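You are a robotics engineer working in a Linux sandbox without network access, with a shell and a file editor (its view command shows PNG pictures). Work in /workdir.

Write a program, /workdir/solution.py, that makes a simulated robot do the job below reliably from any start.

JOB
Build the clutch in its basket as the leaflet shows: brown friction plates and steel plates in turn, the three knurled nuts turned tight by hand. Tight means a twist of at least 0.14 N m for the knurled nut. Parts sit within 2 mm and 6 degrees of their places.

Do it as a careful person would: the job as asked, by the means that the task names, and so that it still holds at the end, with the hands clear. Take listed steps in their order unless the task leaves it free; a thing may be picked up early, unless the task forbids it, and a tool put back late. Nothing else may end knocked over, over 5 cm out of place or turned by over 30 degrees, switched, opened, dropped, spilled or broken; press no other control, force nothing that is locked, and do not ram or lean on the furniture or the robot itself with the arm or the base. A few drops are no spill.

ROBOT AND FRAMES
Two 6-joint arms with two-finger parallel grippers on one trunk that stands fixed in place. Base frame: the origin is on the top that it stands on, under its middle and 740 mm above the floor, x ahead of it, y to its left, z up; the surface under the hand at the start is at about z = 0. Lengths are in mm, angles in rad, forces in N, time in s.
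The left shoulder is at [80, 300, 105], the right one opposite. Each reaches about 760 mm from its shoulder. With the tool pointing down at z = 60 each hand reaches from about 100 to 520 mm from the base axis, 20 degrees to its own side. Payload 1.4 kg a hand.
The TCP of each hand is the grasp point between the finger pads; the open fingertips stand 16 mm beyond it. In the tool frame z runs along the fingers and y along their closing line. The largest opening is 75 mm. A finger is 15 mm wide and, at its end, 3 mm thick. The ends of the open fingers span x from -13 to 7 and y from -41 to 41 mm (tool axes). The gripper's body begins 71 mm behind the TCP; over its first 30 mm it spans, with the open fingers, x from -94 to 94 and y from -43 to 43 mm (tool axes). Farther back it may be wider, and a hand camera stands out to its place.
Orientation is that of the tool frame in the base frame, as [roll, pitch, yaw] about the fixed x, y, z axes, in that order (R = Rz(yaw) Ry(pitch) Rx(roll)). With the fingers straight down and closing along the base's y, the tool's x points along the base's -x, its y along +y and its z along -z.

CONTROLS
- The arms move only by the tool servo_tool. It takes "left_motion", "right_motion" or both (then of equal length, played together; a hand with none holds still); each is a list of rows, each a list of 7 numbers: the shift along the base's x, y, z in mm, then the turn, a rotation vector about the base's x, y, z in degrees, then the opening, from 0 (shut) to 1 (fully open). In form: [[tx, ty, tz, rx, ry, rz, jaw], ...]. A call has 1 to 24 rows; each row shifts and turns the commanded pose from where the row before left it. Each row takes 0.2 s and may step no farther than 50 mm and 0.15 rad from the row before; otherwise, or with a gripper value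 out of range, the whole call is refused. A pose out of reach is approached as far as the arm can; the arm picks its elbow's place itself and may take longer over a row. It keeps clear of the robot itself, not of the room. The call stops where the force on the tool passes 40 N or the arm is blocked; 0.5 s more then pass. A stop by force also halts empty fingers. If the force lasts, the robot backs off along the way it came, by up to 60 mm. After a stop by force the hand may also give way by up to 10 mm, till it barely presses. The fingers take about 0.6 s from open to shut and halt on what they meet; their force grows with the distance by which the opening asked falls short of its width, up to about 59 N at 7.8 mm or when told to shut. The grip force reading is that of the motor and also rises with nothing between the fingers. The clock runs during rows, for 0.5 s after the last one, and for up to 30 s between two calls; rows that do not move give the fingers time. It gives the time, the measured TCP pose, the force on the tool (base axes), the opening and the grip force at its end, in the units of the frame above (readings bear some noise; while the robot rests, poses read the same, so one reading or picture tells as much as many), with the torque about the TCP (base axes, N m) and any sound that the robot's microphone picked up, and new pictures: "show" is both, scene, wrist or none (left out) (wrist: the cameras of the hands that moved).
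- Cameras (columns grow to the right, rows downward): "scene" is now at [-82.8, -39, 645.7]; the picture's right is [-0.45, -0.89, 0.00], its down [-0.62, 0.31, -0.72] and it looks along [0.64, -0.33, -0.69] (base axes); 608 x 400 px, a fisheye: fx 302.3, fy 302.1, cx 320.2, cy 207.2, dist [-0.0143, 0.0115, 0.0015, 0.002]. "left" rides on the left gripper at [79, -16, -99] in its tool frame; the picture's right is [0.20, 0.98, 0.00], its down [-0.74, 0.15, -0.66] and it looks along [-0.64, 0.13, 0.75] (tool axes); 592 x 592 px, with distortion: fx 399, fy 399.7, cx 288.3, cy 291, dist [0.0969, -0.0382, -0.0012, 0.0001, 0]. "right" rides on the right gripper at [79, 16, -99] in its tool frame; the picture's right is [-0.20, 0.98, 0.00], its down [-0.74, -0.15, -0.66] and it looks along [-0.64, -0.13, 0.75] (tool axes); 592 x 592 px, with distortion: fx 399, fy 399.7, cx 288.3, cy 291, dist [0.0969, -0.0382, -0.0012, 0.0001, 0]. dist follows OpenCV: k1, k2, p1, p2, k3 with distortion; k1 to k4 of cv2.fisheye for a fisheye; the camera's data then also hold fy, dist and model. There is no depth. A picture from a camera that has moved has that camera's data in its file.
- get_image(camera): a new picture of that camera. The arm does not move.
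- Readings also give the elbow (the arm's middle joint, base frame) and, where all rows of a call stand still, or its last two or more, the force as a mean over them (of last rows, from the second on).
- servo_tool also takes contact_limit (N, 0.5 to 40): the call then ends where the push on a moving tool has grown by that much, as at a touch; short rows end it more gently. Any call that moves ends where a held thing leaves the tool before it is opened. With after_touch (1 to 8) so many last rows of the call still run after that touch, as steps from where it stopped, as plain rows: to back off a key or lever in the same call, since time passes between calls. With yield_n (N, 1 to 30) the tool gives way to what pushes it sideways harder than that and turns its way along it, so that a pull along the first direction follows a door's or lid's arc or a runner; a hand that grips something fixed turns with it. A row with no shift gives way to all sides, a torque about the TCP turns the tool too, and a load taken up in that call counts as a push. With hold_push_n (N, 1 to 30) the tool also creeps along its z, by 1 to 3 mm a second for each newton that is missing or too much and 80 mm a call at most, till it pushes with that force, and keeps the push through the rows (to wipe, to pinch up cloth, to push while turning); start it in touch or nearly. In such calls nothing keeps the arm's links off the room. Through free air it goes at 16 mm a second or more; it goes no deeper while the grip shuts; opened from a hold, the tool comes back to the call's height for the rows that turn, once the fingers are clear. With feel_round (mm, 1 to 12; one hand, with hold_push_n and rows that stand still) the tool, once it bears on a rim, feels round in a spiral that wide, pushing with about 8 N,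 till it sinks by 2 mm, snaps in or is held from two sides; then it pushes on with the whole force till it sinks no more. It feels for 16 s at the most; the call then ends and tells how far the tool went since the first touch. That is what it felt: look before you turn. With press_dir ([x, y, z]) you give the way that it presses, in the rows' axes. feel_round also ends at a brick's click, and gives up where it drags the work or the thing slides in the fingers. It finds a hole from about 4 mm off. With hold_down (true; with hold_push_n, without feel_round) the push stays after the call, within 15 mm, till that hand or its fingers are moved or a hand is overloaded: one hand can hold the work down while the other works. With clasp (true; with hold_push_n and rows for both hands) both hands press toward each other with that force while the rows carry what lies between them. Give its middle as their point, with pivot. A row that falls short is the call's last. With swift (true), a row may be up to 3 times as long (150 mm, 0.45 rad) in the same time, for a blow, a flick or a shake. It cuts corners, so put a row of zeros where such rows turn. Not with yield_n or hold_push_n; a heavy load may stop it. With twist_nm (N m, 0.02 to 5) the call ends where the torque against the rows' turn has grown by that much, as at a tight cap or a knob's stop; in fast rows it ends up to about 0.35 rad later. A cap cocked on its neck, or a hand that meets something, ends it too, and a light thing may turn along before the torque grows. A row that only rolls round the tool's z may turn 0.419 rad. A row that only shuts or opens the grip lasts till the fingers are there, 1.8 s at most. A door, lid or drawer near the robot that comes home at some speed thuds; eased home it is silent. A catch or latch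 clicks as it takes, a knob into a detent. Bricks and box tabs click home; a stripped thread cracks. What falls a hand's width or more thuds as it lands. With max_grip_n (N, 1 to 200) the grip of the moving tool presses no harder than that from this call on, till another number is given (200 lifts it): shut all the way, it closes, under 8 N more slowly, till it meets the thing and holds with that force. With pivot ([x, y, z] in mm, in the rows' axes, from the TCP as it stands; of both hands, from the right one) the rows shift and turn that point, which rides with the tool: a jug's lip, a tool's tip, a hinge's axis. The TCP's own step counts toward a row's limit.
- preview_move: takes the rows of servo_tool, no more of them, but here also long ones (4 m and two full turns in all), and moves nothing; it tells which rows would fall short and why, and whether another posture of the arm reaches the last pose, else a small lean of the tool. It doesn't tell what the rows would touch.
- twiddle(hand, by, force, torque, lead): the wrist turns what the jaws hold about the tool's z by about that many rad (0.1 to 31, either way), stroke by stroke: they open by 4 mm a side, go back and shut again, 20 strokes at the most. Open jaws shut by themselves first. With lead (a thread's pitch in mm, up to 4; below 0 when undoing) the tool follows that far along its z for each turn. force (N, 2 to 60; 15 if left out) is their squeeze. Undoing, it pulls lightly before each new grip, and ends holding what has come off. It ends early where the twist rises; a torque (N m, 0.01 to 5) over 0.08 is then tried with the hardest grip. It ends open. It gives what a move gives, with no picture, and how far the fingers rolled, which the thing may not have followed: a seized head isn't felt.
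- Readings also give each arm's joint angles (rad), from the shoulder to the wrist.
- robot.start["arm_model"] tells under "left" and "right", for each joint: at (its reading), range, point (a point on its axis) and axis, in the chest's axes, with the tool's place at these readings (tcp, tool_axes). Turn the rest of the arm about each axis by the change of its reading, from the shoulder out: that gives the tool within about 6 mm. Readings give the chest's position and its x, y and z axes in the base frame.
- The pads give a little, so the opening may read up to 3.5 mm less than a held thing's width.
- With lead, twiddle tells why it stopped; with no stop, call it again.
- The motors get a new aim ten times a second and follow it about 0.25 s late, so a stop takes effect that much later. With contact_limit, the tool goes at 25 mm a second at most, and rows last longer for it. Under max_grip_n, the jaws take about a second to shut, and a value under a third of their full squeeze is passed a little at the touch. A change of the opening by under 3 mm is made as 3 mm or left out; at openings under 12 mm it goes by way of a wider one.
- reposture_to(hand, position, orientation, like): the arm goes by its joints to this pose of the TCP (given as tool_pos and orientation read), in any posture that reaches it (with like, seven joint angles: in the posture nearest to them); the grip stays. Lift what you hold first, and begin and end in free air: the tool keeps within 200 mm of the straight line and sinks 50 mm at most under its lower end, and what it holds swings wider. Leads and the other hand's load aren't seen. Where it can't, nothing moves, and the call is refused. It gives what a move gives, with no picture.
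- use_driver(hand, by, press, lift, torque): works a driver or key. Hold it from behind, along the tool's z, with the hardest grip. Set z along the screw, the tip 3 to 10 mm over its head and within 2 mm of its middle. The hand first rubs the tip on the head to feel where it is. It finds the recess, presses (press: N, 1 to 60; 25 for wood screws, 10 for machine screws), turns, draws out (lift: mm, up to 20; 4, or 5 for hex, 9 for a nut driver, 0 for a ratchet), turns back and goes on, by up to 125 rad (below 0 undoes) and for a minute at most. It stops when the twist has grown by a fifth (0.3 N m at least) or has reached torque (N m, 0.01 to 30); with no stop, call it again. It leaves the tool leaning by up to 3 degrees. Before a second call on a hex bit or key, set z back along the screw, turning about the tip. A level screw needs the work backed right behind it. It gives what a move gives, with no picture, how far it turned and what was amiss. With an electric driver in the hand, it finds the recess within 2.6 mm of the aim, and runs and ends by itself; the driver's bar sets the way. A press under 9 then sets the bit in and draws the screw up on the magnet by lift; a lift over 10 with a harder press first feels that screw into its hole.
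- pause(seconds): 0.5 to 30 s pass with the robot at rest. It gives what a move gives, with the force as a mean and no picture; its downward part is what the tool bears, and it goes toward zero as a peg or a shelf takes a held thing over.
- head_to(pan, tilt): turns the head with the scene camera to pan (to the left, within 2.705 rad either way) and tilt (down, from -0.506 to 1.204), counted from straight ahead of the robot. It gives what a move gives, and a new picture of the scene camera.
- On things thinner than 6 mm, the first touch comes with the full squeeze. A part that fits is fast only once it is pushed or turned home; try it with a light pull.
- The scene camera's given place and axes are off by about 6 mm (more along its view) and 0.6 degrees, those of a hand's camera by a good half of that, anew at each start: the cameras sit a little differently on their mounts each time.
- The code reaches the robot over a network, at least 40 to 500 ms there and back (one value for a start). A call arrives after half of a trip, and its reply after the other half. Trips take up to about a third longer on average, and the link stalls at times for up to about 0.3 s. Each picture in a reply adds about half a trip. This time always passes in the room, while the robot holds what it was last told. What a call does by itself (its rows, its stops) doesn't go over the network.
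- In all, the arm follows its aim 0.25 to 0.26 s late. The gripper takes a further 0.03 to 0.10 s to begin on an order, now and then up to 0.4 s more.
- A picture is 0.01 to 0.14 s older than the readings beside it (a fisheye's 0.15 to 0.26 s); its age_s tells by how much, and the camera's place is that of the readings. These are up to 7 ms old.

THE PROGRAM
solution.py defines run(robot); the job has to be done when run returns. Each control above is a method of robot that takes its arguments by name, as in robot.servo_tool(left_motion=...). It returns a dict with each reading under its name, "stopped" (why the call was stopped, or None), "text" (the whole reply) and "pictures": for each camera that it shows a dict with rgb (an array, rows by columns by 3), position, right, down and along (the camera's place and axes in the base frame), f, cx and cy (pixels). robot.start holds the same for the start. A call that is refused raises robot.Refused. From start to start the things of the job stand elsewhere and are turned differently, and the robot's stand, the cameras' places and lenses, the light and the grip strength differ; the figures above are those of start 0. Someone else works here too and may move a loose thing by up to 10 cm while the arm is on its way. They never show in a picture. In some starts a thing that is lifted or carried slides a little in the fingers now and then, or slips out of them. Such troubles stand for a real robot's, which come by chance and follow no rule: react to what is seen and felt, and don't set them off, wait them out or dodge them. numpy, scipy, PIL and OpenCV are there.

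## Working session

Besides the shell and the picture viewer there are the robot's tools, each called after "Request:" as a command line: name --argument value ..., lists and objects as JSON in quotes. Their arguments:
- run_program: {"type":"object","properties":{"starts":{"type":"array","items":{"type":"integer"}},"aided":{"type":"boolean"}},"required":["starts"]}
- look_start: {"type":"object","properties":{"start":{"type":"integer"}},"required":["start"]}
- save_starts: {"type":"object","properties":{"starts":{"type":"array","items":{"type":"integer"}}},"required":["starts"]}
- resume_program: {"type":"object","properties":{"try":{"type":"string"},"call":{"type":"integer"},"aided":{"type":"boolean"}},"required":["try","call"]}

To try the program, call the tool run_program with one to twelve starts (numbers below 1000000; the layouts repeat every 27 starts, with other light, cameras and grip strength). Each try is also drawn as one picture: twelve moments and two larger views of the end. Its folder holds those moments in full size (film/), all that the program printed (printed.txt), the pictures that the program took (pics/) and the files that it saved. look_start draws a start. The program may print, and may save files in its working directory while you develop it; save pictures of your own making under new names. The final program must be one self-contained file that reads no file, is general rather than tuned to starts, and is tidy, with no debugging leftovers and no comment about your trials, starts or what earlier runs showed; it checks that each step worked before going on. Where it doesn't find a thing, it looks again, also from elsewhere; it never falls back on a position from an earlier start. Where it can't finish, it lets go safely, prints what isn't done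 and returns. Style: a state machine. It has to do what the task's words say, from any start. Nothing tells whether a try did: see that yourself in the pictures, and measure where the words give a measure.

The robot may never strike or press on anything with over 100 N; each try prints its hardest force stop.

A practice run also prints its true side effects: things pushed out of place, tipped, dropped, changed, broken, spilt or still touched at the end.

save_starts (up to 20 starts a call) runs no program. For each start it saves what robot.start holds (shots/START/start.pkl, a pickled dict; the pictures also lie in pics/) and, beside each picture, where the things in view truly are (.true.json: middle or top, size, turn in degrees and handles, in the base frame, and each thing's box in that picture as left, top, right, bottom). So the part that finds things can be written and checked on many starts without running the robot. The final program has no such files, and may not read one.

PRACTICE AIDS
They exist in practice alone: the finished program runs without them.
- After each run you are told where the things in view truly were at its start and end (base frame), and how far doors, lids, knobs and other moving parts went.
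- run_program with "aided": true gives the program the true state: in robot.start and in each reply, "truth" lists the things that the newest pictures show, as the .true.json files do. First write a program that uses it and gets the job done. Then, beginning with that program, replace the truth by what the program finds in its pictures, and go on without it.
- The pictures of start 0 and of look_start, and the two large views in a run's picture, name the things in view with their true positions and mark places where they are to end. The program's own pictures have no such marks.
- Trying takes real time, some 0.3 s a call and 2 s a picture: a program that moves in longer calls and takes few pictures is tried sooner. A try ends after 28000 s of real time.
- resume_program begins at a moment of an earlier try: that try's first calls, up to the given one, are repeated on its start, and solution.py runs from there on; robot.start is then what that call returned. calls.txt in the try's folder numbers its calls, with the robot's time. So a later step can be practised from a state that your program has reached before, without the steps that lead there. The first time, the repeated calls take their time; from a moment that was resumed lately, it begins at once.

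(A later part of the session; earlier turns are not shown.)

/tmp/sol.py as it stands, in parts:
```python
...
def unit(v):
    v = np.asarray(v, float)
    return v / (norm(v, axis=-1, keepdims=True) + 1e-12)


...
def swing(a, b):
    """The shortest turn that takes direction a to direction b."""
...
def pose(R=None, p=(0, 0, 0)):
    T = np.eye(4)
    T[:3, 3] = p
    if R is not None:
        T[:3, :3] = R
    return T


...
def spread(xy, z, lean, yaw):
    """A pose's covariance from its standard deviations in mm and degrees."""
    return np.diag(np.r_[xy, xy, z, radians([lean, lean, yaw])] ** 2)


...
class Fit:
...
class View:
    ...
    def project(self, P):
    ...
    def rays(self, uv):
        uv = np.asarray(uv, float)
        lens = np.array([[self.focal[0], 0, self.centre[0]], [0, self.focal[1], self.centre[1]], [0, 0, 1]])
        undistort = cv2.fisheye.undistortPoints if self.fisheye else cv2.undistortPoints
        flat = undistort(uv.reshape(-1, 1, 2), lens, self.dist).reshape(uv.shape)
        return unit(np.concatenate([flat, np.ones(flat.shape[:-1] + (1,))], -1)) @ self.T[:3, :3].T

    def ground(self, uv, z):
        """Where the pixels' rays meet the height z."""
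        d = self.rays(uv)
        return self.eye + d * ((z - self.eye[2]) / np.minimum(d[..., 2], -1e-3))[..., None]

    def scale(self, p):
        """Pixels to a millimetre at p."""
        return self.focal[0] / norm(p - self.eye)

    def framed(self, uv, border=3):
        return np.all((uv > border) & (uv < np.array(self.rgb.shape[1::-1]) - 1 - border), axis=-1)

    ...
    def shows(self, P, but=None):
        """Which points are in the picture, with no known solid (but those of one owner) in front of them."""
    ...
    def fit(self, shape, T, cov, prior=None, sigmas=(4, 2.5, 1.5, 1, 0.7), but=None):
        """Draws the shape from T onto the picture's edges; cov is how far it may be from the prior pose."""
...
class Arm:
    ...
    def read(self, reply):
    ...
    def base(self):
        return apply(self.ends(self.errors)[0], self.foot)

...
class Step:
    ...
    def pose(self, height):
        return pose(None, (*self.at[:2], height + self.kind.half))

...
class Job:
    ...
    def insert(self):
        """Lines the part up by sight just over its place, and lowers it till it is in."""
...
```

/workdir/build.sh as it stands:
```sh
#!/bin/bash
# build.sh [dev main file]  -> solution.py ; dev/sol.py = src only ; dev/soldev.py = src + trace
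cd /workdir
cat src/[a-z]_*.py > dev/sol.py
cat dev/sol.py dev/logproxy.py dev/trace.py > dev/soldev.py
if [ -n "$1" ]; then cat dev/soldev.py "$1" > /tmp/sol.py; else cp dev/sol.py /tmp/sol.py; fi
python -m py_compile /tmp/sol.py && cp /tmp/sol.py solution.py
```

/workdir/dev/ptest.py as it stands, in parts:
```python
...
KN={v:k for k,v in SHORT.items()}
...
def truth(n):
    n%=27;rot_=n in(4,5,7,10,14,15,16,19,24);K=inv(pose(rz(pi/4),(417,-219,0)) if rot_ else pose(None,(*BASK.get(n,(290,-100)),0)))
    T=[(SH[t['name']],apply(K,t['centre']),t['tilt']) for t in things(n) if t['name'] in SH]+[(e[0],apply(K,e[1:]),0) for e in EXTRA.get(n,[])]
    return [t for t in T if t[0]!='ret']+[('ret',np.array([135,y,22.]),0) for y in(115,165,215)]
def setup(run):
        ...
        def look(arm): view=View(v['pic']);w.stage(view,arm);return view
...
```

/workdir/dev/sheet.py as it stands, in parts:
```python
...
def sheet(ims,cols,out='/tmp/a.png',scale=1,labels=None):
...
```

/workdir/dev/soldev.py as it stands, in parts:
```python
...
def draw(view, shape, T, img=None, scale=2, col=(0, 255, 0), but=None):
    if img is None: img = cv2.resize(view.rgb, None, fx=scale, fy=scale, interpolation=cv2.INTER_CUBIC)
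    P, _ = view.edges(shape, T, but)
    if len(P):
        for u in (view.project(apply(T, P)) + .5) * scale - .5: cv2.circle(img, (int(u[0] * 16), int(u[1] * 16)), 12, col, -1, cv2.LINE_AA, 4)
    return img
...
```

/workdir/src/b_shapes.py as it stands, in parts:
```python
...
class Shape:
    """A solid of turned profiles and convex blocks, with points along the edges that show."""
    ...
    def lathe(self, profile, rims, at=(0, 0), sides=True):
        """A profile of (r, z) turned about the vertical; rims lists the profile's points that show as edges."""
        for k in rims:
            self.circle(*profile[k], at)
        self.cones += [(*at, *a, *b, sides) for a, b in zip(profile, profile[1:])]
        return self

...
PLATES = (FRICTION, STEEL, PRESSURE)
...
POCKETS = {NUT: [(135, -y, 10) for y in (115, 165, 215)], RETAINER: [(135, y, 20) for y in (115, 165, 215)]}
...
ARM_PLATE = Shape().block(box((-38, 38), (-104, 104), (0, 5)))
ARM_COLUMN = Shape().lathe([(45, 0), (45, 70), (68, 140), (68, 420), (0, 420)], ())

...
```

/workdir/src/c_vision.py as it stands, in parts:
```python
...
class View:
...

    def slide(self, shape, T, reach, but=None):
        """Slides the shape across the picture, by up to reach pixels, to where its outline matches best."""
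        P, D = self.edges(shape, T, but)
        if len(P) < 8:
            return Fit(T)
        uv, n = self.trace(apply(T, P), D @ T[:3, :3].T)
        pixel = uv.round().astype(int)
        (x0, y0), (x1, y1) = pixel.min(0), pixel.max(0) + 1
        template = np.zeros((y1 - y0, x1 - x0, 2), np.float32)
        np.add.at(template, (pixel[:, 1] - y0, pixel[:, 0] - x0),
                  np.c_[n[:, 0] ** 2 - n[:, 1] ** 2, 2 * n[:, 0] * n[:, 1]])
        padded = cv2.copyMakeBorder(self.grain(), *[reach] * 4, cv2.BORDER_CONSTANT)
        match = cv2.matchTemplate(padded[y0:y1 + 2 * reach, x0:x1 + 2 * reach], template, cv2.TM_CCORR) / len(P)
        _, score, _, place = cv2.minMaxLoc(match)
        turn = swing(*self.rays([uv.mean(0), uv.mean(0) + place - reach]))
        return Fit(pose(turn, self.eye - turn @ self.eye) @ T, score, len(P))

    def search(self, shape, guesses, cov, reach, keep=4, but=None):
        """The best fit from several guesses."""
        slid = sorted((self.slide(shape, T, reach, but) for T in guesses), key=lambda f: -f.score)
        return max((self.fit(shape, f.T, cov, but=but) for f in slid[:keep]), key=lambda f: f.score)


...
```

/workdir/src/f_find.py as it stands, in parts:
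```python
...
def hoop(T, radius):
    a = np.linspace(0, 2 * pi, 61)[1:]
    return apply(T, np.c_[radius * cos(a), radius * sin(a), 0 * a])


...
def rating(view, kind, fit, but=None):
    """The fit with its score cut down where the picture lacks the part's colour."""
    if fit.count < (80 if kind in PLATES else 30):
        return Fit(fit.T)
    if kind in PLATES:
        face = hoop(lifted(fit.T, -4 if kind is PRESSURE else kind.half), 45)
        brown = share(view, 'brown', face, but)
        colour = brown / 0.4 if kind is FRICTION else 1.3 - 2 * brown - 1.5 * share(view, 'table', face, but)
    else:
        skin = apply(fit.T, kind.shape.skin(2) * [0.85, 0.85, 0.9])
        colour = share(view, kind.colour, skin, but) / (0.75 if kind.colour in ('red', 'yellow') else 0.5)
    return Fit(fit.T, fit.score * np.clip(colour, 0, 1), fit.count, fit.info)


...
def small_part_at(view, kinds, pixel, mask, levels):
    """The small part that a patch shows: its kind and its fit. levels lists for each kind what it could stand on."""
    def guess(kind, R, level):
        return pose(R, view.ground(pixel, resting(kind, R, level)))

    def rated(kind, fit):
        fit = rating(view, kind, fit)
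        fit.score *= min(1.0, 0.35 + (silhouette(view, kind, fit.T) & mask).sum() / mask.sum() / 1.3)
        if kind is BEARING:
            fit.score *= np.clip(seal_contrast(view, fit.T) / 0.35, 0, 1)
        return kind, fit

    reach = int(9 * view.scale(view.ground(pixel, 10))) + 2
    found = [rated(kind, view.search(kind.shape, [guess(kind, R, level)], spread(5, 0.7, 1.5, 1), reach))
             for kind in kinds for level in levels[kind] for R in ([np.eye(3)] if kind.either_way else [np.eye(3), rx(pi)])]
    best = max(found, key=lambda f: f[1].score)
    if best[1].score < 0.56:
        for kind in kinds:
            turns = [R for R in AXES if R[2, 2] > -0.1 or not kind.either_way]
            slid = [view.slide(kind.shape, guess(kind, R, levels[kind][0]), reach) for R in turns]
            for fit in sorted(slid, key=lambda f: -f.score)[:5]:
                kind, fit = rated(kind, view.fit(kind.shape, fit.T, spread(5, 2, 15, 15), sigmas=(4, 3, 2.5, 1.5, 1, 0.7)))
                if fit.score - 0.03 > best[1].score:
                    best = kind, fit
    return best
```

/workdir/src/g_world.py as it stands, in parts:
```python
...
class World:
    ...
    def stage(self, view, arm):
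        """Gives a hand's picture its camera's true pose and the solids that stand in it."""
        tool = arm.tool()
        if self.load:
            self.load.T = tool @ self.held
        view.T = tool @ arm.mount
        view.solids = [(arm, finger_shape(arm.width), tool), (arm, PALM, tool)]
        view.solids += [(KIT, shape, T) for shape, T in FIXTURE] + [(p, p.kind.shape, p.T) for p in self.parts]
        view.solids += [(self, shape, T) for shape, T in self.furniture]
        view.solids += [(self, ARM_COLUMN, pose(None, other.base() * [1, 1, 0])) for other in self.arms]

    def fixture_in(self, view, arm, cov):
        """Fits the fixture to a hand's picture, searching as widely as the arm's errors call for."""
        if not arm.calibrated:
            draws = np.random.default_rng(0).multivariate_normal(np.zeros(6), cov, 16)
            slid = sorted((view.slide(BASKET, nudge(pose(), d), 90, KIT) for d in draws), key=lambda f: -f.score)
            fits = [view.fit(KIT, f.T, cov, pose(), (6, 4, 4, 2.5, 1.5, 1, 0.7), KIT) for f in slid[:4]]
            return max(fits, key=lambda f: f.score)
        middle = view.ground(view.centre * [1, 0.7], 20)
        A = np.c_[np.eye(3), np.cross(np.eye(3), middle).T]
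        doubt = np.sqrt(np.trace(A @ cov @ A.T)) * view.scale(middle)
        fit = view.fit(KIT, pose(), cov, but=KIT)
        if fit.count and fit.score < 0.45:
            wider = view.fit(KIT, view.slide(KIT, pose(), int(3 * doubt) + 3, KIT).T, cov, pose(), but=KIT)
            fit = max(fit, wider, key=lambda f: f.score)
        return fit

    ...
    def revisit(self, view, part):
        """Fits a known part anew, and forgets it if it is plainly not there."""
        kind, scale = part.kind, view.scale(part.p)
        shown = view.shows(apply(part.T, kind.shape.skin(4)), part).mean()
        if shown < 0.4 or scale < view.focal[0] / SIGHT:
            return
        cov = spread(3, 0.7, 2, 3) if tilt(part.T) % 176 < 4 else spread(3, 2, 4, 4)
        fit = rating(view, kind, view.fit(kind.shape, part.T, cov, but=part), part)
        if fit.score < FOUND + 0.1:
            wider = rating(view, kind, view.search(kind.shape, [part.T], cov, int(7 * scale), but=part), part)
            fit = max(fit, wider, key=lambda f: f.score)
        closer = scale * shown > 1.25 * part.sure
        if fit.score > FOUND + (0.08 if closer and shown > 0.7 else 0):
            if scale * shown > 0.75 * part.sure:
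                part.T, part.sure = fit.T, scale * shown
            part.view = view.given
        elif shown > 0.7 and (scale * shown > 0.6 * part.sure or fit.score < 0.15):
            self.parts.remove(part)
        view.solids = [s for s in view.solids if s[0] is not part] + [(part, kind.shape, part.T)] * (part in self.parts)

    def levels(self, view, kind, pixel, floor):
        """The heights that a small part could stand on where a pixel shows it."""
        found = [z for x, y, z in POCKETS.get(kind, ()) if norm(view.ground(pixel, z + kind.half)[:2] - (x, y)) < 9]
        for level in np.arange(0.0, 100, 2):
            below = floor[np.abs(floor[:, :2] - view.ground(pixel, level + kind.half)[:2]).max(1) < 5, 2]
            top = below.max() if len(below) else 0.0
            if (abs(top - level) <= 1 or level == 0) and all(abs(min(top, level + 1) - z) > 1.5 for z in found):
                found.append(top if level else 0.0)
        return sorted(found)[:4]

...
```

```bash
cd /workdir && cat dev/dry.py dev/ptest.py dev/stagecache.py; cat /tmp/t2.py; cat dev/sheet.py dev/calls.py dev/lay.py; ls runs /tmp/views; cat /tmp/ls.py
```

```text
"""Dry run: ideal kinematic robot, perception from a list of true parts."""
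import sys,pickle,time; sys.path.insert(0,'/workdir/dev')
import soldev as S; from soldev import *
from lay import things,SH
KN={v:k for k,v in SHORT.items()}
class Fake:
    class Refused(Exception): pass
    def __init__(s,start):
        s.start=start;s.n=0;s.last=dict(start);s.T={};s.clock=0;s.pics=0
        for h in('left','right'):
            r,p,y=start[h+'_orientation'];s.T[h]=pose(rz(y)@ry(p)@rx(r),start[h+'_tool_pos'])
    def servo_tool(s,show=None,**kw):
        from scipy.spatial.transform import Rotation as Ro
        s.n+=1;r=dict(s.last);s.pics+=bool(show)
        for h in('left','right'):
            rows=kw.get(h+'_motion')
            if not rows: continue
            assert len(rows)<=24
            for row in rows:
                assert norm(row[:3])<=50 and norm(radians(row[3:6]))<=.15 and 0<=row[6]<=1,row
                s.T[h]=nudge(s.T[h],np.r_[row[:3],radians(row[3:6])])
            s.clock+=.2*len(rows)+.8
            r[h+'_tool_pos']=s.T[h][:3,3];r[h+'_orientation']=Ro.from_matrix(s.T[h][:3,:3]).as_euler('xyz');w=row[6]*75
            pl=s.job.plan
            if pl and pl.arm.hand==h and abs(w-pl.grip.squeeze)<.1 and (s.job.world.load or abs(s.last[h+'_width']-pl.grip.loose)<.1 and len(rows)==1): w=pl.grip.width
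            r[h+'_width']=w
        r['clock']=s.clock;r['stopped']=None;s.last=r;return r
    def twiddle(s,**kw): s.n+=1;return {**s.last,'stopped':'tight'}
def truth(n):
    try: return [(KN[k],T) for k,T in pickle.load(open('/workdir/dev/maps.pkl','rb'))[n]]
    except Exception: pass
    T=things(n);out=[]
    st=pickle.load(open(f'/workdir/shots/{n}/start.pkl','rb'));K=inv(find_fixture(View(st['pictures']['scene'])).T)
    for t in T:
        if t['name'] in SH: out.append((KN[SH[t['name']]],pose(None,[*apply(K,t['centre'])[:2],t['centre'][2]])))
    for k,ps_ in((RETAINER,[(135,y,22) for y in(115,165,215)]),(PIN,[(120,-20,10.25)]),(NUT,[(135,-y,17) for y in(115,165,215)])):
        for p in ps_[:k.count-sum(a is k for a,_ in out)]: out.append((k,pose(None,p)))
    return out
def dry(n):
    st=pickle.load(open(f'/workdir/shots/{n}/start.pkl','rb'));rb=Fake(st);S._L.update(robot=rb,f=None,path=f'/tmp/dry{n}.txt',snap=False)
    hidden=[Part(k,T) for k,T in truth(n)]
    def look(w,arm):
        arm.play([],0,show='wrist');v=View(st['pictures'][arm.hand]);w.stage(v,arm);arm.calibrated=True;return v
    def revisit(w,v,p):
        if v.shows(apply(p.T,p.kind.shape.skin(4)),p).mean()>.4: p.sure=max(p.sure,v.scale(p.p));p.view=v.given
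    def discover(w,v):
        for p in list(hidden):
            if norm(p.p-v.eye)<SIGHT and v.shows(apply(p.T,p.kind.shape.skin(4)),p).mean()>.6: hidden.remove(p);w.parts.append(p);p.sure=v.scale(p.p);p.view=v.given
    World.look=look;World.revisit=revisit;World.discover=discover;World.weigh=lambda *a:True;World.seated=lambda w,v,p:Fit(p.T,.6,100)
    job=rb.job=Job(rb);t=time.process_time();job.run();print(n,'todo',len(job.todo),'calls',rb.n,'pics',rb.pics,'clock %.0f cpu %.0f'%(rb.clock,time.process_time()-t),flush=True)
if __name__=='__main__':
    for n in sys.argv[1:]: dry(int(n))
import sys,pickle,os,time; sys.path.insert(0,'/workdir/dev')
import soldev as S; from soldev import *
from lay import things,SH
from sheet import sheet
KN={v:k for k,v in SHORT.items()}
BASK={0:(290,-200),22:(290,-200),26:(290,-200),13:(290,-150),18:(290,-150),20:(290,-150),6:(290,-300)}
EXTRA={0:[('nut',526,-416,7)],12:[('pin',350,-508,10)],16:[('nut',658,-358,7)],19:[('nut',474,-114,7)],23:[('pin',421,-533,10)],14:[('bear',310,-507,5)],8:[('S',180,-405,13)]}
def truth(n):
    n%=27;rot_=n in(4,5,7,10,14,15,16,19,24);K=inv(pose(rz(pi/4),(417,-219,0)) if rot_ else pose(None,(*BASK.get(n,(290,-100)),0)))
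    T=[(SH[t['name']],apply(K,t['centre']),t['tilt']) for t in things(n) if t['name'] in SH]+[(e[0],apply(K,e[1:]),0) for e in EXTRA.get(n,[])]
    return [t for t in T if t[0]!='ret']+[('ret',np.array([135,y,22.]),0) for y in(115,165,215)]
def setup(run):
    d=pickle.load(open(f'/tmp/views/{run}.pkl','rb'))
    class R: start=d['start'];n=0;last={}
    S._L.update(robot=R,path='/tmp/pt_%s.txt'%run,f=None);w=World(R);st=d['stand']
    w.furniture=[(WALL,pose()),(BINS,pose()),(POLE,st),(LEAFLET,d['leaflet'])]
    for a in w.arms: a.stand=st;w.furniture.append((ARM_PLATE,st@pose(None,a.foot*[1,1,0])))
    def use(v):
        a=w.right if v['hand']=='right' else w.left;a.mount=v['mount'];a.width=v['width'];a.tool=lambda *x,**k:v['tool'];R.n=v['i']
        def look(arm): view=View(v['pic']);w.stage(view,arm);return view
        w.look=look;return a
    return w,d['views'],use
COL={FRICTION:(0,255,0),STEEL:(0,255,0),PRESSURE:(0,255,255),BEARING:(255,0,255),PIN:(255,128,0),RETAINER:(0,128,255),NUT:(0,0,255),SPRING:(0,255,0)}
def picture(w,view,scale=1):
    img=cv2.resize(view.rgb,None,fx=scale,fy=scale,interpolation=cv2.INTER_CUBIC)
    for p in w.parts:
        if view.framed(view.project(p.p),-60): draw(view,p.kind.shape,p.T,img,scale,COL[p.kind],p)
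    return img[::-1,::-1]
def compare(w,n):
    T=truth(n);left=list(w.parts);miss=[];bad=[]
    for k,p,t in T:
        m=min((q for q in left if SHORT[q.kind]==k),key=lambda q:norm(q.p-p),default=None)
        if m is None or norm(m.p-p)>15: miss.append('%s(%d,%d,%d t%d)'%(k,*p,t));continue
        left.remove(m);tt=tilt(m.T);f=lambda a:min(a,180-a) if m.kind.either_way else a
        if norm(m.p-p)>3.5 or abs(f(tt)-f(t))>8: bad.append('%s(%d,%d,%d t%d) off %s t%d'%(k,*p,t,(m.p-p).round(0),tt))
    return 'MISS '+' '.join(miss)+' | BAD '+' '.join(bad)+' | EXTRA '+' '.join(SHORT[q.kind]+'(%d,%d,%d t%d)'%(*q.p,tilt(q.T)) for q in left)
def test(run,keep=False):
    w,views,use=setup(run);ims=[];t=time.process_time();V=[]
    for v in views[3:]:
        view=w.perceive(use(v));V.append(view)
        if keep: ims.append(picture(w,view))
    n=int(run.split('start')[1]);print(n,'%.1fs/pic'%((time.process_time()-t)/len(V)),compare(w,n),flush=True)
    return w,V,ims,views[3:]
if __name__=='__main__':
    for n in sys.argv[1:]: test(n if 'start' in n else f'012_start{n}')
"""Replays runs' pictures through World.look and caches the staged views: /tmp/views/<run>.pkl"""
import sys,pickle,os; sys.path.insert(0,'/workdir/dev')
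from sol import *
from calls import load
os.makedirs('/tmp/views',exist_ok=True)
for run in sys.argv[1:]:
    c=load(run)
    class R:
        start=c[0][2]
        def servo_tool(s,**k): return cur
    w=World(R());w.find_bench();out=[]
    for a in w.arms: w.find_mount(a,R.start['pictures'][a.hand])
    for i,(n,k,r) in enumerate(c):
        if not i or n!='servo_tool' or not isinstance(r,dict): continue
        a=w.right if 'right_motion' in k else w.left
        if not r.get('pictures'): a.read(r);continue
        cur=r;v=w.look(a);out.append(dict(i=i,hand=a.hand,pic=r['pictures'][a.hand],tool=a.tool(),mount=a.mount,width=a.width))
    pickle.dump(dict(views=out,start={k:v for k,v in R.start.items() if k!='pictures'},stand=w.right.stand,leaflet=w.furniture[3][1],kit=w.right.ends(w.right.errors)[0]),open(f'/tmp/views/{run}.pkl','wb'))
import sys; sys.path.insert(0,'/workdir/dev')
from ptest import *
w,V,ims,vs=test(f'012_start{sys.argv[1]}',True)
sel=[int(a) for a in sys.argv[2:]] or range(len(ims))
sheet([ims[k] for k in sel][:12],4,scale=.72,labels=[f'{k} #{vs[k]["i"]}' for k in sel])
import numpy as np,cv2
def sheet(ims,cols,out='/tmp/a.png',scale=1,labels=None):
    ims=[cv2.resize(np.ascontiguousarray(i),None,fx=scale,fy=scale,interpolation=cv2.INTER_CUBIC if scale>1 else cv2.INTER_AREA) for i in ims]
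    h=max(i.shape[0] for i in ims);w=max(i.shape[1] for i in ims)
    W=np.zeros((h*((len(ims)+cols-1)//cols),w*cols,3),np.uint8)
    for k,i in enumerate(ims):
        if i.ndim==2:i=np.dstack([i]*3)
        i=i.copy()
        if labels: cv2.putText(i,str(labels[k]),(3,14),0,0.45,(0,0,0),3);cv2.putText(i,str(labels[k]),(3,14),0,0.45,(255,255,0),1)
        W[(k//cols)*h:(k//cols)*h+i.shape[0],(k%cols)*w:(k%cols)*w+i.shape[1]]=i
    cv2.imwrite(out,W[:,:,::-1])
import pickle,cv2,numpy as np
def load(d):
    out=[];f=open(f'/workdir/runs/{d}/calls.pkl','rb')
    while True:
        try: n,kw,r=pickle.load(f)
        except Exception: return out
        if isinstance(r,dict):
            for v in (r.get('pictures') or {}).values():
                if v['rgb'].ndim<3: v['rgb']=cv2.imdecode(v['rgb'],1)
        out.append((n,kw,r))
import json,glob,numpy as np,sys
SH={'friction plate':'F','steel clutch plate':'S','clutch spring':'spr','release bearing':'bear','lifter pin':'pin','knurled nut':'nut','pressure plate':'PP','spring retainer':'ret'}
def things(s):
    out=[]
    for f in glob.glob(f'/workdir/shots/{s}/pics/000_*.true.json'):
        for t in json.load(open(f))['things']:
            if not any(t['name']==o['name'] and t['centre']==o['centre'] for o in out): out.append(t)
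    return out
if __name__=='__main__':
  for s in range(27):
    T=things(s);b=([t for t in T if 'basket' in t['name']]+[dict(centre=[417,-219] if s in(4,5,7,10,14,15,16,19,24) else [290,-999],yaw=-45 if s in(4,5,7,10,14,15,16,19,24) else -90)])[0];a=np.radians(b['yaw']+90);R=np.array([[np.cos(a),np.sin(a)],[-np.sin(a),np.cos(a)]])
    k=lambda t:R@(np.array(t['centre'][:2])-b['centre'][:2])
    o=[]
    for t in T:
        n=SH.get(t['name'],t['name'][:7]);c=t['centre'];r=np.hypot(c[0]-60,c[1]+300);l=np.hypot(c[0]-60,c[1]-300)
        if n=='leaflet': o.insert(0,'L(%d,%d,%d)'%(*k(t),t['yaw']-b['yaw']));continue
        if n not in SH.values(): continue
        if t['tilt']>6 or (r>590 and n not in('ret',)) or r<150: o.append('%s(%d,%d,%d t%d r%d l%d)'%(n,*k(t),c[2],t['tilt'],r,l))
    print(s,b['centre'][:2],len(T),' '.join(o))
/tmp/views:
009_start1.pkl
012_start0.pkl
012_start1.pkl
012_start11.pkl
012_start12.pkl
012_start14.pkl
012_start15.pkl
012_start16.pkl
012_start19.pkl
012_start23.pkl
012_start4.pkl
012_start8.pkl
012_start9.pkl

runs:
002_start1
004_start1
005_start1
006_start1
007_start1
007_start28
007_start55
008_start9
009_start1
010_start1
010_start28
010_start55
010_start9
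011_start24
011_start7
012_start0
012_start1
012_start11
012_start12
012_start14
012_start15
012_start16
012_start19
012_start23
012_start4
012_start8
012_start9
import json,glob,pickle,sys
for s in map(int,sys.argv[1:]):
    T=json.load(open(f'shots/{s}/pics/000_scene.true.json'))['things']
    d=pickle.load(open(f'shots/{s}/start.pkl','rb'))
    print('==',s,d['left_tool_pos'],d['right_tool_pos'],d['head pan, tilt'],d['pictures']['scene']['position'], len(T))
    for t in sorted(T,key=lambda t:t['name']):
        print('   ',t['name'],t['centre'],t['size'],'yaw',t['yaw'],'tilt',t['tilt'],t['foot_top_z'],{k:v for k,v in t.items() if k not in('name','centre','size','yaw','tilt','foot_top_z','box')} or '')
```

View /workdir/start0/pics/000_scene.png

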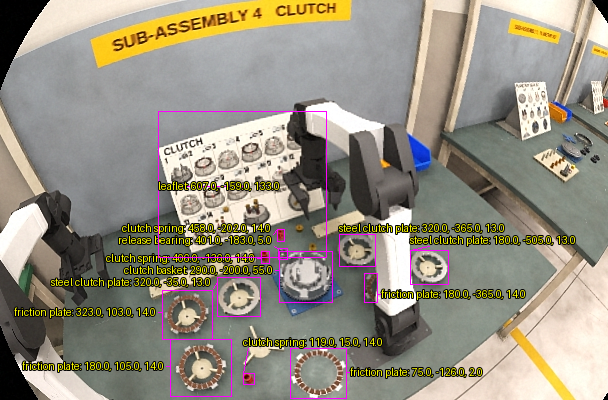

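```bash
cd /workdir && ./build.sh && (time python dev/dry.py 1 0 4 > /tmp/dryout.txt 2>&1 &) ; python /tmp/t2.py 0; cat /tmp/pt_012_start0.txt | cut -c1-260; sleep 20; cat /tmp/dryout.txt
```

```text
0 1.5s/pic MISS F(-110,-165,14 t0) S(30,-165,13 t0) PP(48,-268,20 t12) | BAD ret(135,115,22 t0) off [ 7.  2. -8.] t1 ret(135,165,22 t0) off [ 7.  4. -8.] t1 ret(135,215,22 t0) off [ 7.  6. -8.] t1 | EXTRA S(13,616,26 t18) S(127,601,33 t19) pin(124,-437,7 t0) S(184,618,27 t19)
#9 t0 c2    perceive r + F(32.5,302.5,14.2 t0 y46)s1.1 S(30.2,165.1,12.7 t0 y12)s1.5 spr(115.1,64.4,14.4 t0 y-0)s1.4 spr(167.9,-1.9,14.0 t0 y-0)s1.1 bear(112.1,17.2,3.1 t1 y-0)s1.3 ret(142.3,116.8,13.8 t1 y-0)s0.6 ret(142.3,168.6,13.7 t2 y-0)s0.6 ret(142.4,220
#11 t0 c4    perceive r + S(13.2,616.3,26.8 t18 y27)s0.8 S(128.4,600.8,31.7 t18 y0)s0.8 -  ~ 
#13 t0 c8    perceive r + F(-110.4,304.1,14.4 t0 y48)s0.8 spr(-171.2,212.7,16.4 t0 y-0)s1.2 -  ~ 
#16 t0 c9    perceive r + S(-109.8,-305.2,12.9 t0 y4)s1.3 -  ~ 
#18 t0 c10    perceive r + pin(124.9,-437.5,7.9 t1 y-0)s1.4 -  ~ 
#20 t0 c11    perceive r +  -  ~ 
#22 t0 c12    perceive r +  -  ~ 
#24 t0 c16    perceive r + F(-215.0,72.7,4.1 t1 y52)s0.5 nut(93.7,-62.9,5.8 t1 y-0)s1.1 -  ~ 
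#26 t0 c17    perceive r +  -  ~ 
#28 t0 c18    perceive r + nut(169.6,-59.6,6.1 t1 y-0)s1.5 nut(235.8,-216.4,6.0 t1 y-0)s1.2 -  ~ 
#30 t0 c19    perceive r + S(184.7,618.6,27.3 t19 y23)s0.4 -  ~ 
#32 t0 c20    perceive r +  -  ~ 
#34 t0 c20    perceive r +  -  ~ 
1 todo 0 calls 383 pics 144 clock 606 cpu 24
```

View /tmp/a.png

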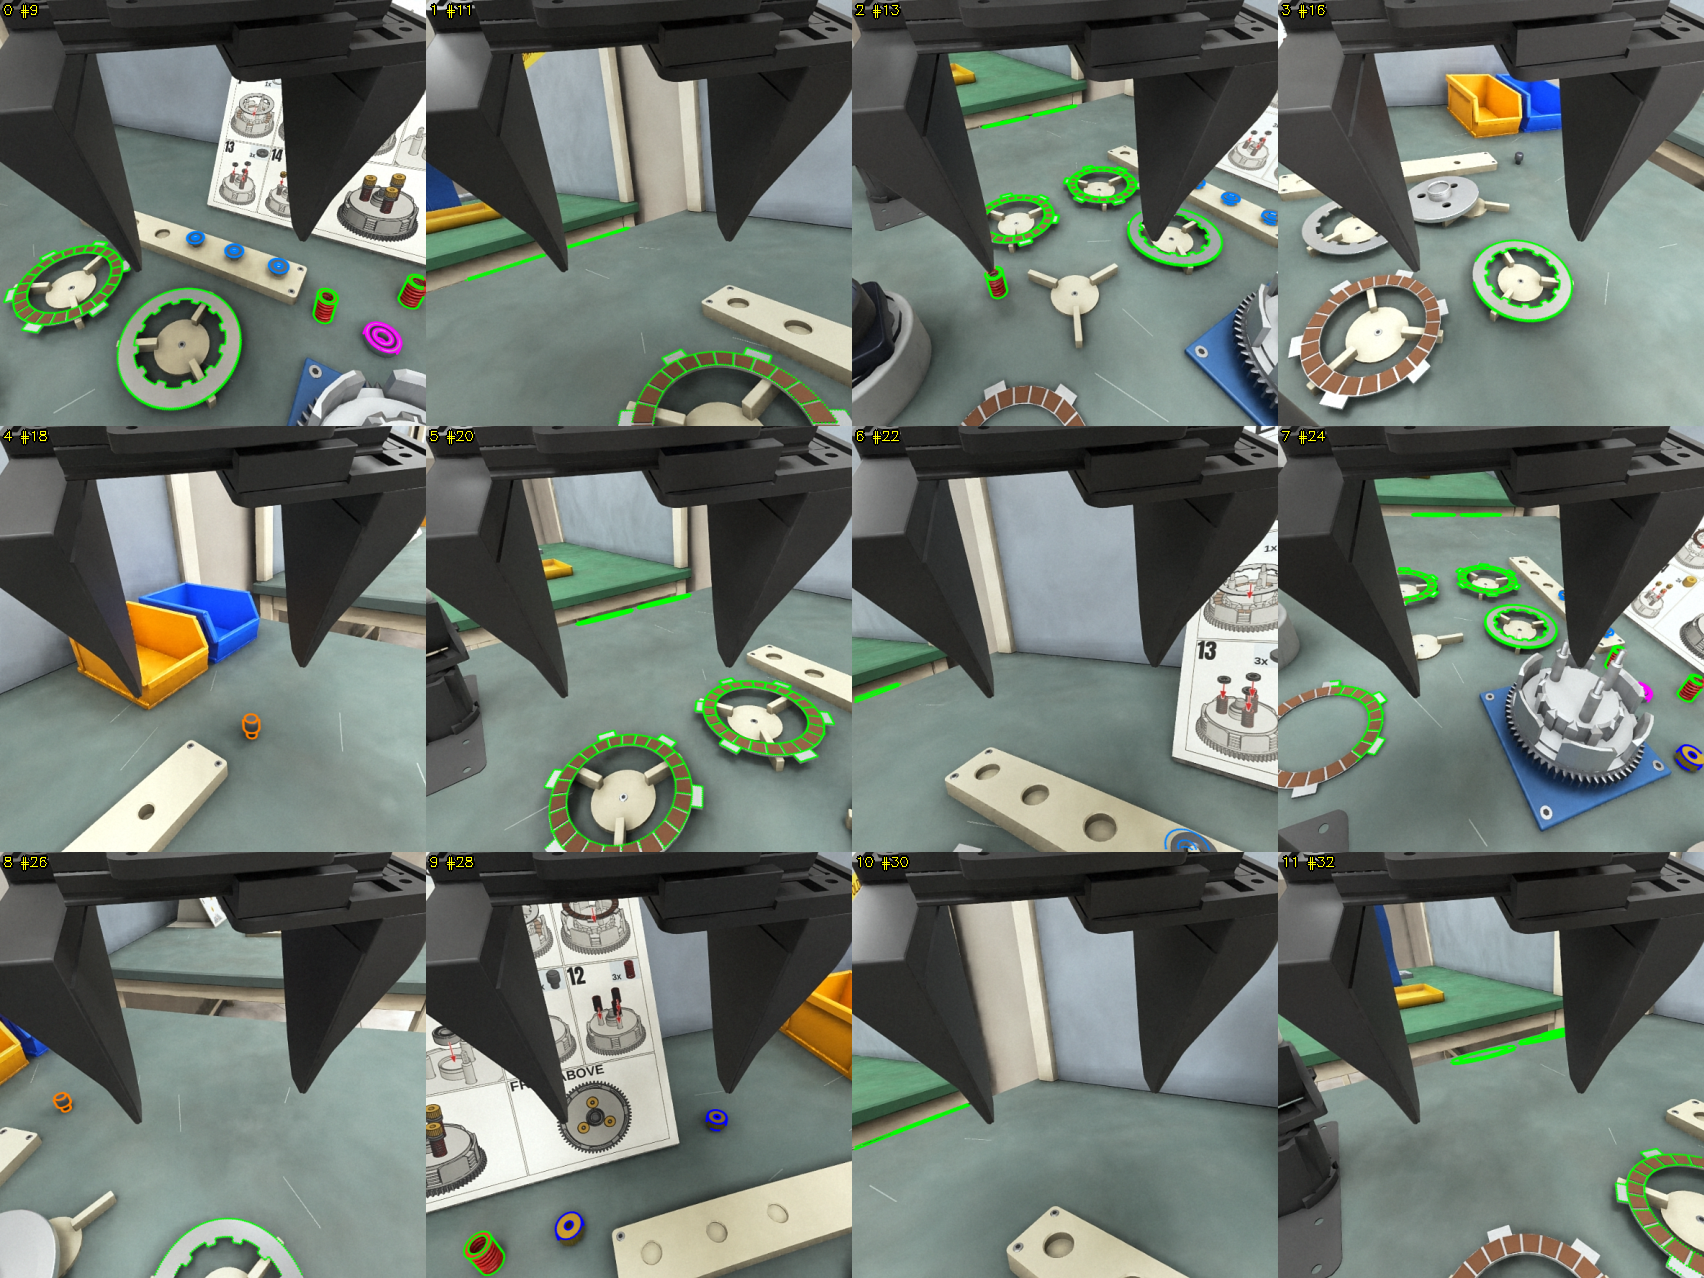

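```bash
cd /workdir && python - <<'E'
import re
def sub(f,a,b,c=1):
    s=open(f).read(); assert a in s,(f,a); open(f,'w').write(s.replace(a,b,c))
sub('src/b_shapes.py',"ARM_COLUMN = Shape()","ARM_FOOT = Shape().lathe([(45, 0), (45, 110), (0, 110)], ())\nARM_COLUMN = Shape()")
sub('src/g_world.py',"view.solids += [(self, ARM_COLUMN, pose(None, other.base() * [1, 1, 0])) for other in self.arms]",
 "view.solids += [(self, ARM_FOOT if a is arm else ARM_COLUMN, pose(None, a.base() * [1, 1, 0])) for a in self.arms]")
sub('src/g_world.py',"""        found = [z for x, y, z in POCKETS.get(kind, ()) if norm(view.ground(pixel, z + kind.half)[:2] - (x, y)) < 9]
""","""        for x, y, z in POCKETS.get(kind, ()):
            if norm(np.cross((x, y, z + kind.half) - view.eye, view.rays(pixel))) < 5:
                return [z]
        found = []
""")
sub('src/f_find.py',"""    if kind in PLATES:
        face = hoop(""","""    if kind in PLATES:
        if abs(unit(view.eye - fit.T[:3, 3]) @ fit.T[:3, 2]) < 0.25:
            return Fit(fit.T)
        face = hoop(""")
E
cat > dev/ed.py <<'E'
def sub(f,a,b,c=1):
    f='/workdir/'+f; s=open(f).read(); assert a in s,(f,a); open(f,'w').write(s.replace(a,b,c))
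E
./build.sh; cat /tmp/dryout.txt; (python dev/ptest.py 0 1 4 8 9 11 > /tmp/p1.txt &); python dev/ptest.py 12 14 15 16 19 23; sleep 5; cat /tmp/p1.txt
```

```text
1 todo 0 calls 383 pics 144 clock 606 cpu 24
0 todo 0 calls 396 pics 151 clock 627 cpu 28
Trouble: the right arm finds no free way
Trouble: the right arm finds no free way
Trouble: the right arm finds no free way
Trouble: the right arm finds no free way
Trouble: the right arm finds no free way
Trouble: the right arm finds no free way
Trouble: the right arm finds no free way
Trouble: the right arm finds no free way
Trouble: the right arm finds no free way
Trouble: the right arm finds no free way
Trouble: the right arm finds no free way
Trouble: the right arm finds no free way
Not done: 4 x friction plate, 3 x steel plate, 1 x pressure plate, 1 x release bearing, 1 x lifter pin, 3 x spring, 3 x spring retainer, 3 x knurled nut
4 todo 19 calls 45 pics 21 clock 85 cpu 21
12 1.9s/pic MISS F(-109,-168,26 t27) S(30,-165,13 t0) nut(43,-138,12 t73) | BAD spr(245,373,14 t0) off [-4. -7.  4.] t2 | EXTRA 
14 2.0s/pic MISS bear(-279,-127,5 t0) | BAD pin(185,-297,10 t0) off [ 4.  0. -3.] t2 | EXTRA nut(89,-92,6 t1) pin(-158,565,7 t55)
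15 1.8s/pic MISS S(-110,-305,13 t0) bear(-13,-202,13 t54) | BAD pin(190,-36,10 t0) off [ 3. -3. -3.] t2 spr(23,439,14 t0) off [-3. -2.  4.] t9 nut(230,-231,7 t0) off [-3. -0.  1.] t1 ret(135,115,22 t0) off [-5.  0.  6.] t53 | EXTRA S(244,-436,27 t25) pin(-6,-207,8 t78) pin(-94,463,23 t0)
16 2.9s/pic MISS  | BAD bear(-144,-257,13 t52) off [-5. -2. -1.] t59 | EXTRA pin(-63,-149,6 t85) nut(133,-11,5 t1) S(5,176,15 t14) nut(184,-111,5 t3) pin(182,-28,7 t1) ret(-101,-112,9 t62)
19 2.1s/pic MISS  | BAD pin(174,-359,7 t90) off [3. 2. 1.] t69 | EXTRA 
23 2.1s/pic MISS spr(175,451,14 t0) ret(135,165,22 t0) | BAD pin(131,-433,10 t0) off [ 3. -2. -4.] t1 ret(135,115,22 t0) off [-8. -3.  5.] t64 ret(135,215,22 t0) off [-7. -6.  5.] t89 | EXTRA spr(165,433,22 t21)
0 1.9s/pic MISS  | BAD  | EXTRA pin(124,-437,7 t0)
1 2.7s/pic MISS S(30,-165,13 t0) ret(135,165,22 t0) | BAD spr(251,378,14 t0) off [-6.  4. -1.] t1 | EXTRA pin(133,-25,7 t0)
4 2.0s/pic MISS  | BAD bear(-88,-164,14 t31) off [ 1. -3. -3.] t29 | EXTRA nut(116,-106,18 t2) pin(-44,-436,7 t1) ret(29,578,7 t72)
8 1.3s/pic MISS  | BAD pin(188,-189,10 t0) off [ 3. -1. -3.] t0 spr(145,429,14 t0) off [ 2.  4. -2.] t0 spr(232,262,14 t0) off [-8. -3.  5.] t36 | EXTRA 
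9 2.1s/pic MISS bear(114,44,5 t0) | BAD spr(267,430,14 t0) off [-4.  4. -1.] t0 | EXTRA ret(118,44,2 t4) pin(65,-418,7 t0)
11 1.3s/pic MISS  | BAD pin(94,-349,7 t90) off [-7.  0.  3.] t16 | EXTRA 
```

```bash
cd /workdir && cat > /tmp/t3.py <<'E'
import sys; sys.path.insert(0,'/workdir/dev')
from ptest import *
kind=KN[sys.argv[1]];ims=[];lab=[]
for n in sys.argv[2:]:
    w,views,use=setup(f'012_start{n}');c=[]
    for v in views:
        view=w.look(use(v))
        for k,p,t in truth(int(n)):
            if k==sys.argv[1] and view.shows(p[None]+[0,0,6])[0] and view.framed(view.project(p),30): c.append((norm(p-view.eye),view,p,t))
    for d,view,p,t in sorted(c,key=lambda c:c[0])[:2]:
        u=view.project(p).astype(int);h=int(22*view.scale(p));s=240/(2*h)
        for dr in(0,1):
            img=cv2.resize(view.rgb,None,fx=s,fy=s,interpolation=cv2.INTER_CUBIC)
            if dr: draw(view,kind.shape,pose(None,p),img,s)
            img=cv2.copyMakeBorder(img,200,200,200,200,0);x,y=(u*s).astype(int)+200
            ims.append(img[y-120:y+120,x-120:x+120][::-1,::-1]);lab.append(f'{n} d{d:.0f} t{t:.0f}')
sheet(ims,8,labels=lab)
E
python /tmp/t3.py pin 8 14 15 23 11 19; grep -h -A12 '"lifter pin"' shots/8/pics/000_scene.true.json | head -c 600
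```

```text
{"time_s": 0.0, "things": [{"name": "friction plate", "centre": [180.0, 65.0, 14.0], "size": [115.0, 107.0, 3.0], "yaw": -90.0, "tilt": 0, "foot_top_z": [12.0, 15.0], "box": [217, 191, 268, 242]}, {"name": "friction plate", "centre": [180.0, -265.0, 14.0], "size": [115.0, 107.0, 3.0], "yaw": -96.0, "tilt": 0, "foot_top_z": [12.0, 15.0], "box": [357, 151, 407, 195]}, {"name": "steel clutch plate", "centre": [320.0, 65.0, 13.0], "size": [102.0, 102.0, 2.0], "yaw": -78.0, "tilt": 0, "foot_top_z": [12.0, 14.0], "box": [209, 146, 251, 183]}, {"name": "friction plate", "centre": [180.0, 205.0, 14.0]Traceback (most recent call last):
  File "/tmp/t3.py", line 7, in <module>
    view=w.look(use(v))
  File "/workdir/dev/soldev.py", line 1498, in look
    view = View(arm.play([], 0, show='wrist')['pictures'][arm.hand])
                ~~~~~~~~^^^^^^^^^^^^^^^^^^^^^
  File "/workdir/dev/soldev.py", line 2035, in g
    r = f(*a, **k)
  File "/workdir/dev/soldev.py", line 707, in play
    reply = self.read(self.robot.servo_tool(**{self.hand + '_motion': rows}, **options))
                      ^^^^^^^^^^^^^^^^^^^^^
AttributeError: type object 'R' has no attribute 'servo_tool'
```

View /tmp/a.png

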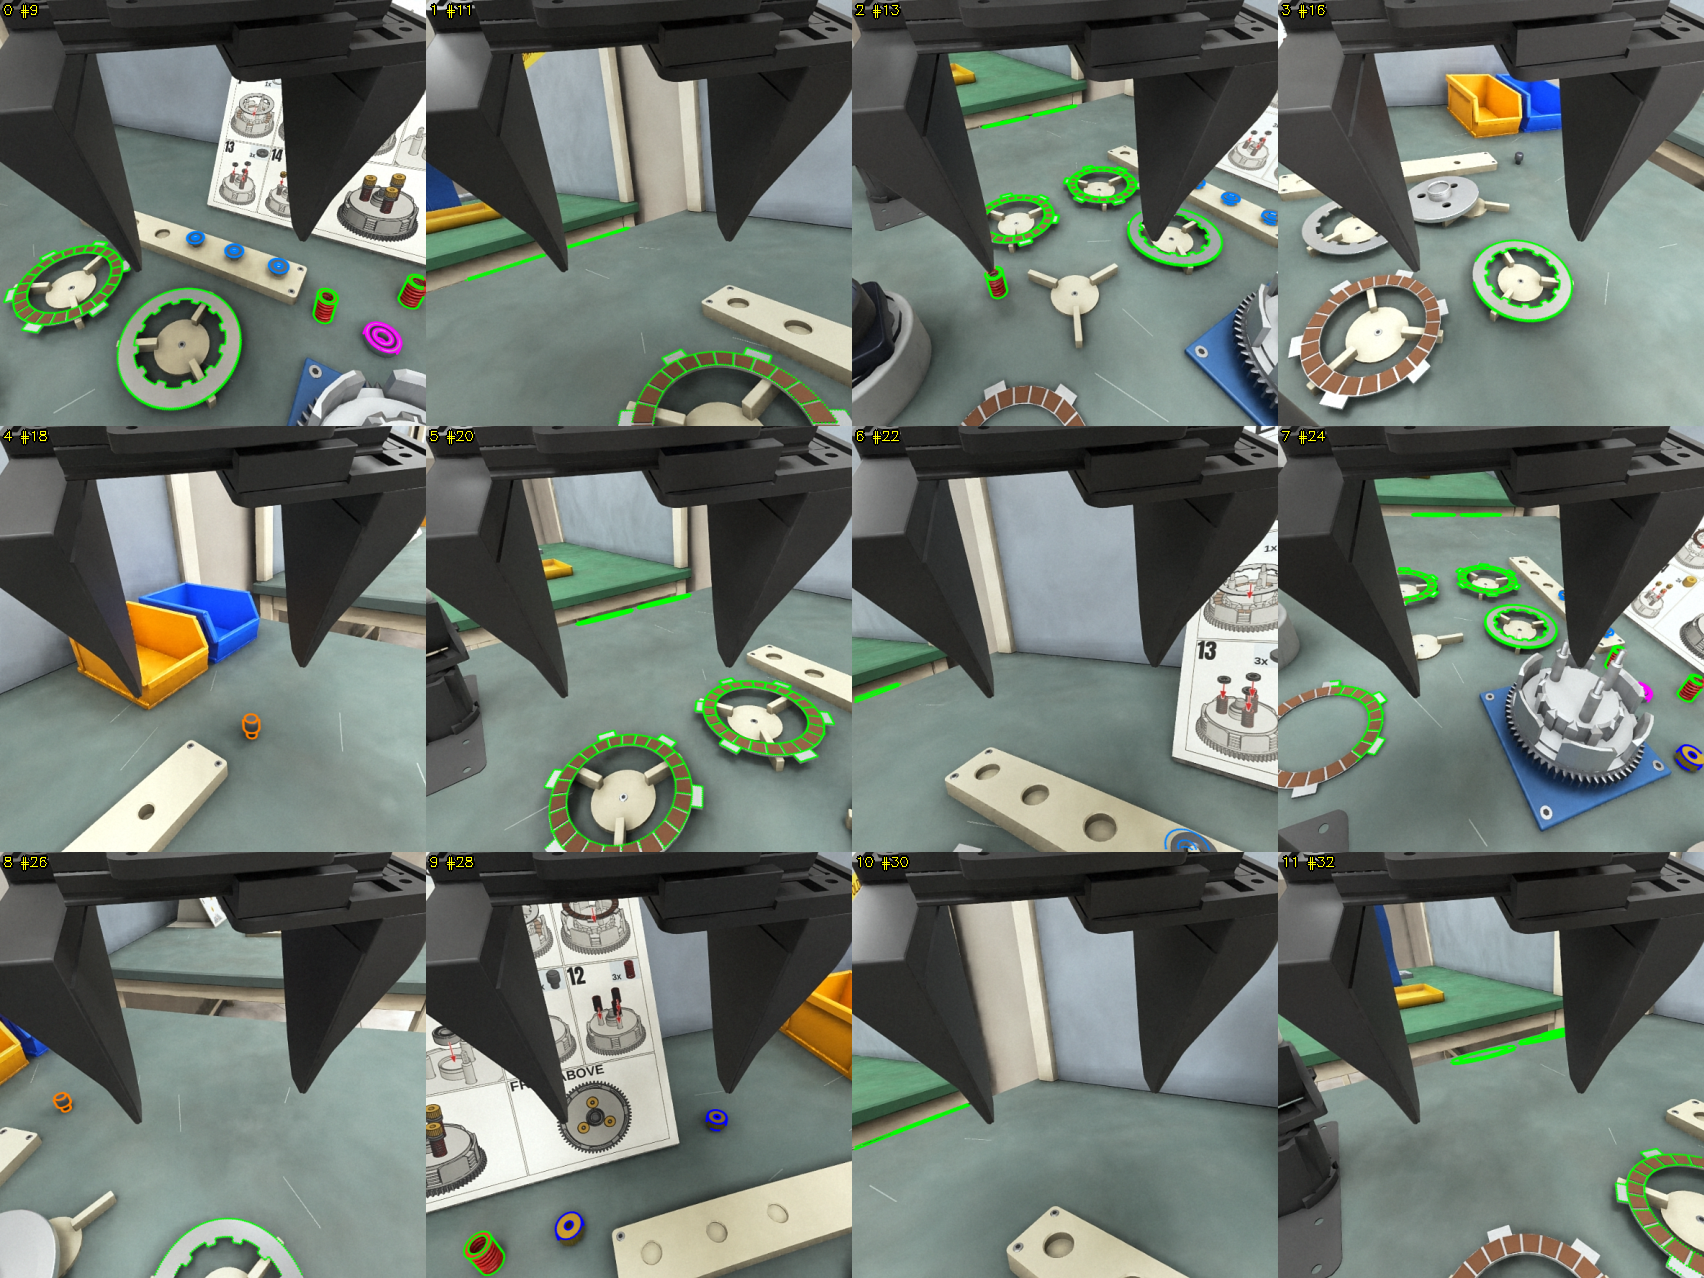

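```bash
cd /workdir && python - <<'E'
import sys; sys.path.insert(0,'dev')
from ed import sub
sub('src/c_vision.py',"""    def slide(self, shape, T, reach, but=None):
        \"\"\"Slides the shape across the picture, by up to reach pixels, to where its outline matches best.\"\"\"""",
"""    def slide(self, shape, T, reach, but=None, level=False):
        \"\"\"Slides the shape across the picture, by up to reach pixels, to where its outline matches best.

        It swings about the eye, or with level it keeps its height and its turn.
        \"\"\"""")
sub('src/c_vision.py',"""        turn = swing(*self.rays(""","""        if level:
            return Fit(pose(T[:3, :3], self.ground(self.project(T[:3, 3]) + place - reach, T[2, 3])), score, len(P))
        turn = swing(*self.rays(""")
sub('src/c_vision.py',"def search(self, shape, guesses, cov, reach, keep=4, but=None):","def search(self, shape, guesses, cov, reach, but=None, level=False):")
sub('src/c_vision.py',"self.slide(shape, T, reach, but) for T in guesses","self.slide(shape, T, reach, but, level) for T in guesses")
sub('src/c_vision.py',"slid[:keep]","slid[:4]")
sub('src/f_find.py',"spread(5, 0.7, 1.5, 1), reach))","spread(5, 0.7, 1.5, 1), reach, level=True))")
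sub('src/f_find.py',"guess(kind, R, levels[kind][0]), reach) for","guess(kind, R, levels[kind][0]), reach, level=True) for")
sub('src/g_world.py',"int(7 * scale), but=part), part)","int(7 * scale), part, True), part)")
E
./build.sh;  (python dev/ptest.py 0 1 4 8 9 11 > /tmp/p1.txt &); python dev/ptest.py 12 14 15 16 19 23; sleep 5; cat /tmp/p1.txt; grep -v "^#.*kit" /tmp/dry4.txt | cut -c1-250 | sed -n '14,26p'
```

```text
12 2.0s/pic MISS F(-109,-168,26 t27) S(30,-165,13 t0) nut(43,-138,12 t73) | BAD  | EXTRA 
14 2.1s/pic MISS bear(-279,-127,5 t0) | BAD  | EXTRA nut(88,-92,7 t1) pin(-159,566,7 t56)
15 2.1s/pic MISS S(-110,-305,13 t0) bear(-13,-202,13 t54) ret(135,115,22 t0) | BAD  | EXTRA S(244,-436,27 t25) pin(-6,-207,8 t78) pin(143,113,10 t0) pin(-92,465,21 t0)
16 3.1s/pic MISS  | BAD bear(-144,-257,13 t52) off [-5. -2. -1.] t59 | EXTRA pin(-63,-149,7 t86) nut(132,-10,6 t2) S(5,176,15 t14) nut(183,-111,6 t3) pin(180,-27,9 t2) ret(-101,-112,9 t62)
19 2.5s/pic MISS  | BAD pin(174,-359,7 t90) off [4. 2. 1.] t69 | EXTRA 
23 2.4s/pic MISS ret(135,115,22 t0) ret(135,165,22 t0) | BAD ret(135,215,22 t0) off [-10.  -8.   8.] t90 | EXTRA ret(121,111,31 t65)
0 2.0s/pic MISS  | BAD  | EXTRA pin(123,-435,10 t0)
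1 2.8s/pic MISS S(30,-165,13 t0) ret(135,165,22 t0) | BAD spr(251,378,14 t0) off [-5.  4. -1.] t1 | EXTRA pin(132,-23,10 t0)
4 2.4s/pic MISS  | BAD bear(-88,-164,14 t31) off [ 1. -3. -4.] t29 | EXTRA nut(115,-106,18 t1) pin(-42,-432,9 t1) ret(27,575,9 t107)
8 1.5s/pic MISS  | BAD spr(145,429,14 t0) off [ 2.  4. -2.] t0 nut(48,-146,12 t38) off [ 3.  1. -2.] t39 | EXTRA 
9 2.6s/pic MISS bear(114,44,5 t0) | BAD spr(267,430,14 t0) off [-10.   3.   3.] t12 | EXTRA ret(117,44,2 t4) pin(64,-417,9 t1)
11 1.5s/pic MISS  | BAD pin(94,-349,7 t90) off [-6.  1.  1.] t10 | EXTRA 
#33 t64 c58    perceive r +  -  ~ 
#35 t68 c58    perceive r +  -  ~ 
#37 t73 c58    perceive r +  -  ~ 
#39 t75 c59    perceive r +  -  ~ 
#41 t78 c59    perceive r +  -  ~ 
#43 t81 c59    perceive r +  -  ~ 
#43 t81 c59 !! TROUBLE the right arm finds no free way
#43 t81 c59 == recover  
#44 t83 c59 == choose  todo19
#44 t83 c59 == inspect F(43.0,301.4,14.0 t0 y0)s1.5 
#44 t83 c60    plan F(43.0,301.4,14.0 t0 y0)s1.5 r cost 1.7 slant 0 w69 held [ 0.5  0.  12. ] q [1.06 0.54 1.53 1.07 1.57 0.27] -> seat (0.0,0.0,63.5 t0 y-60)
#44 t83 c60 !! TROUBLE the right arm finds no free way
#44 t83 c60 == recover  
```

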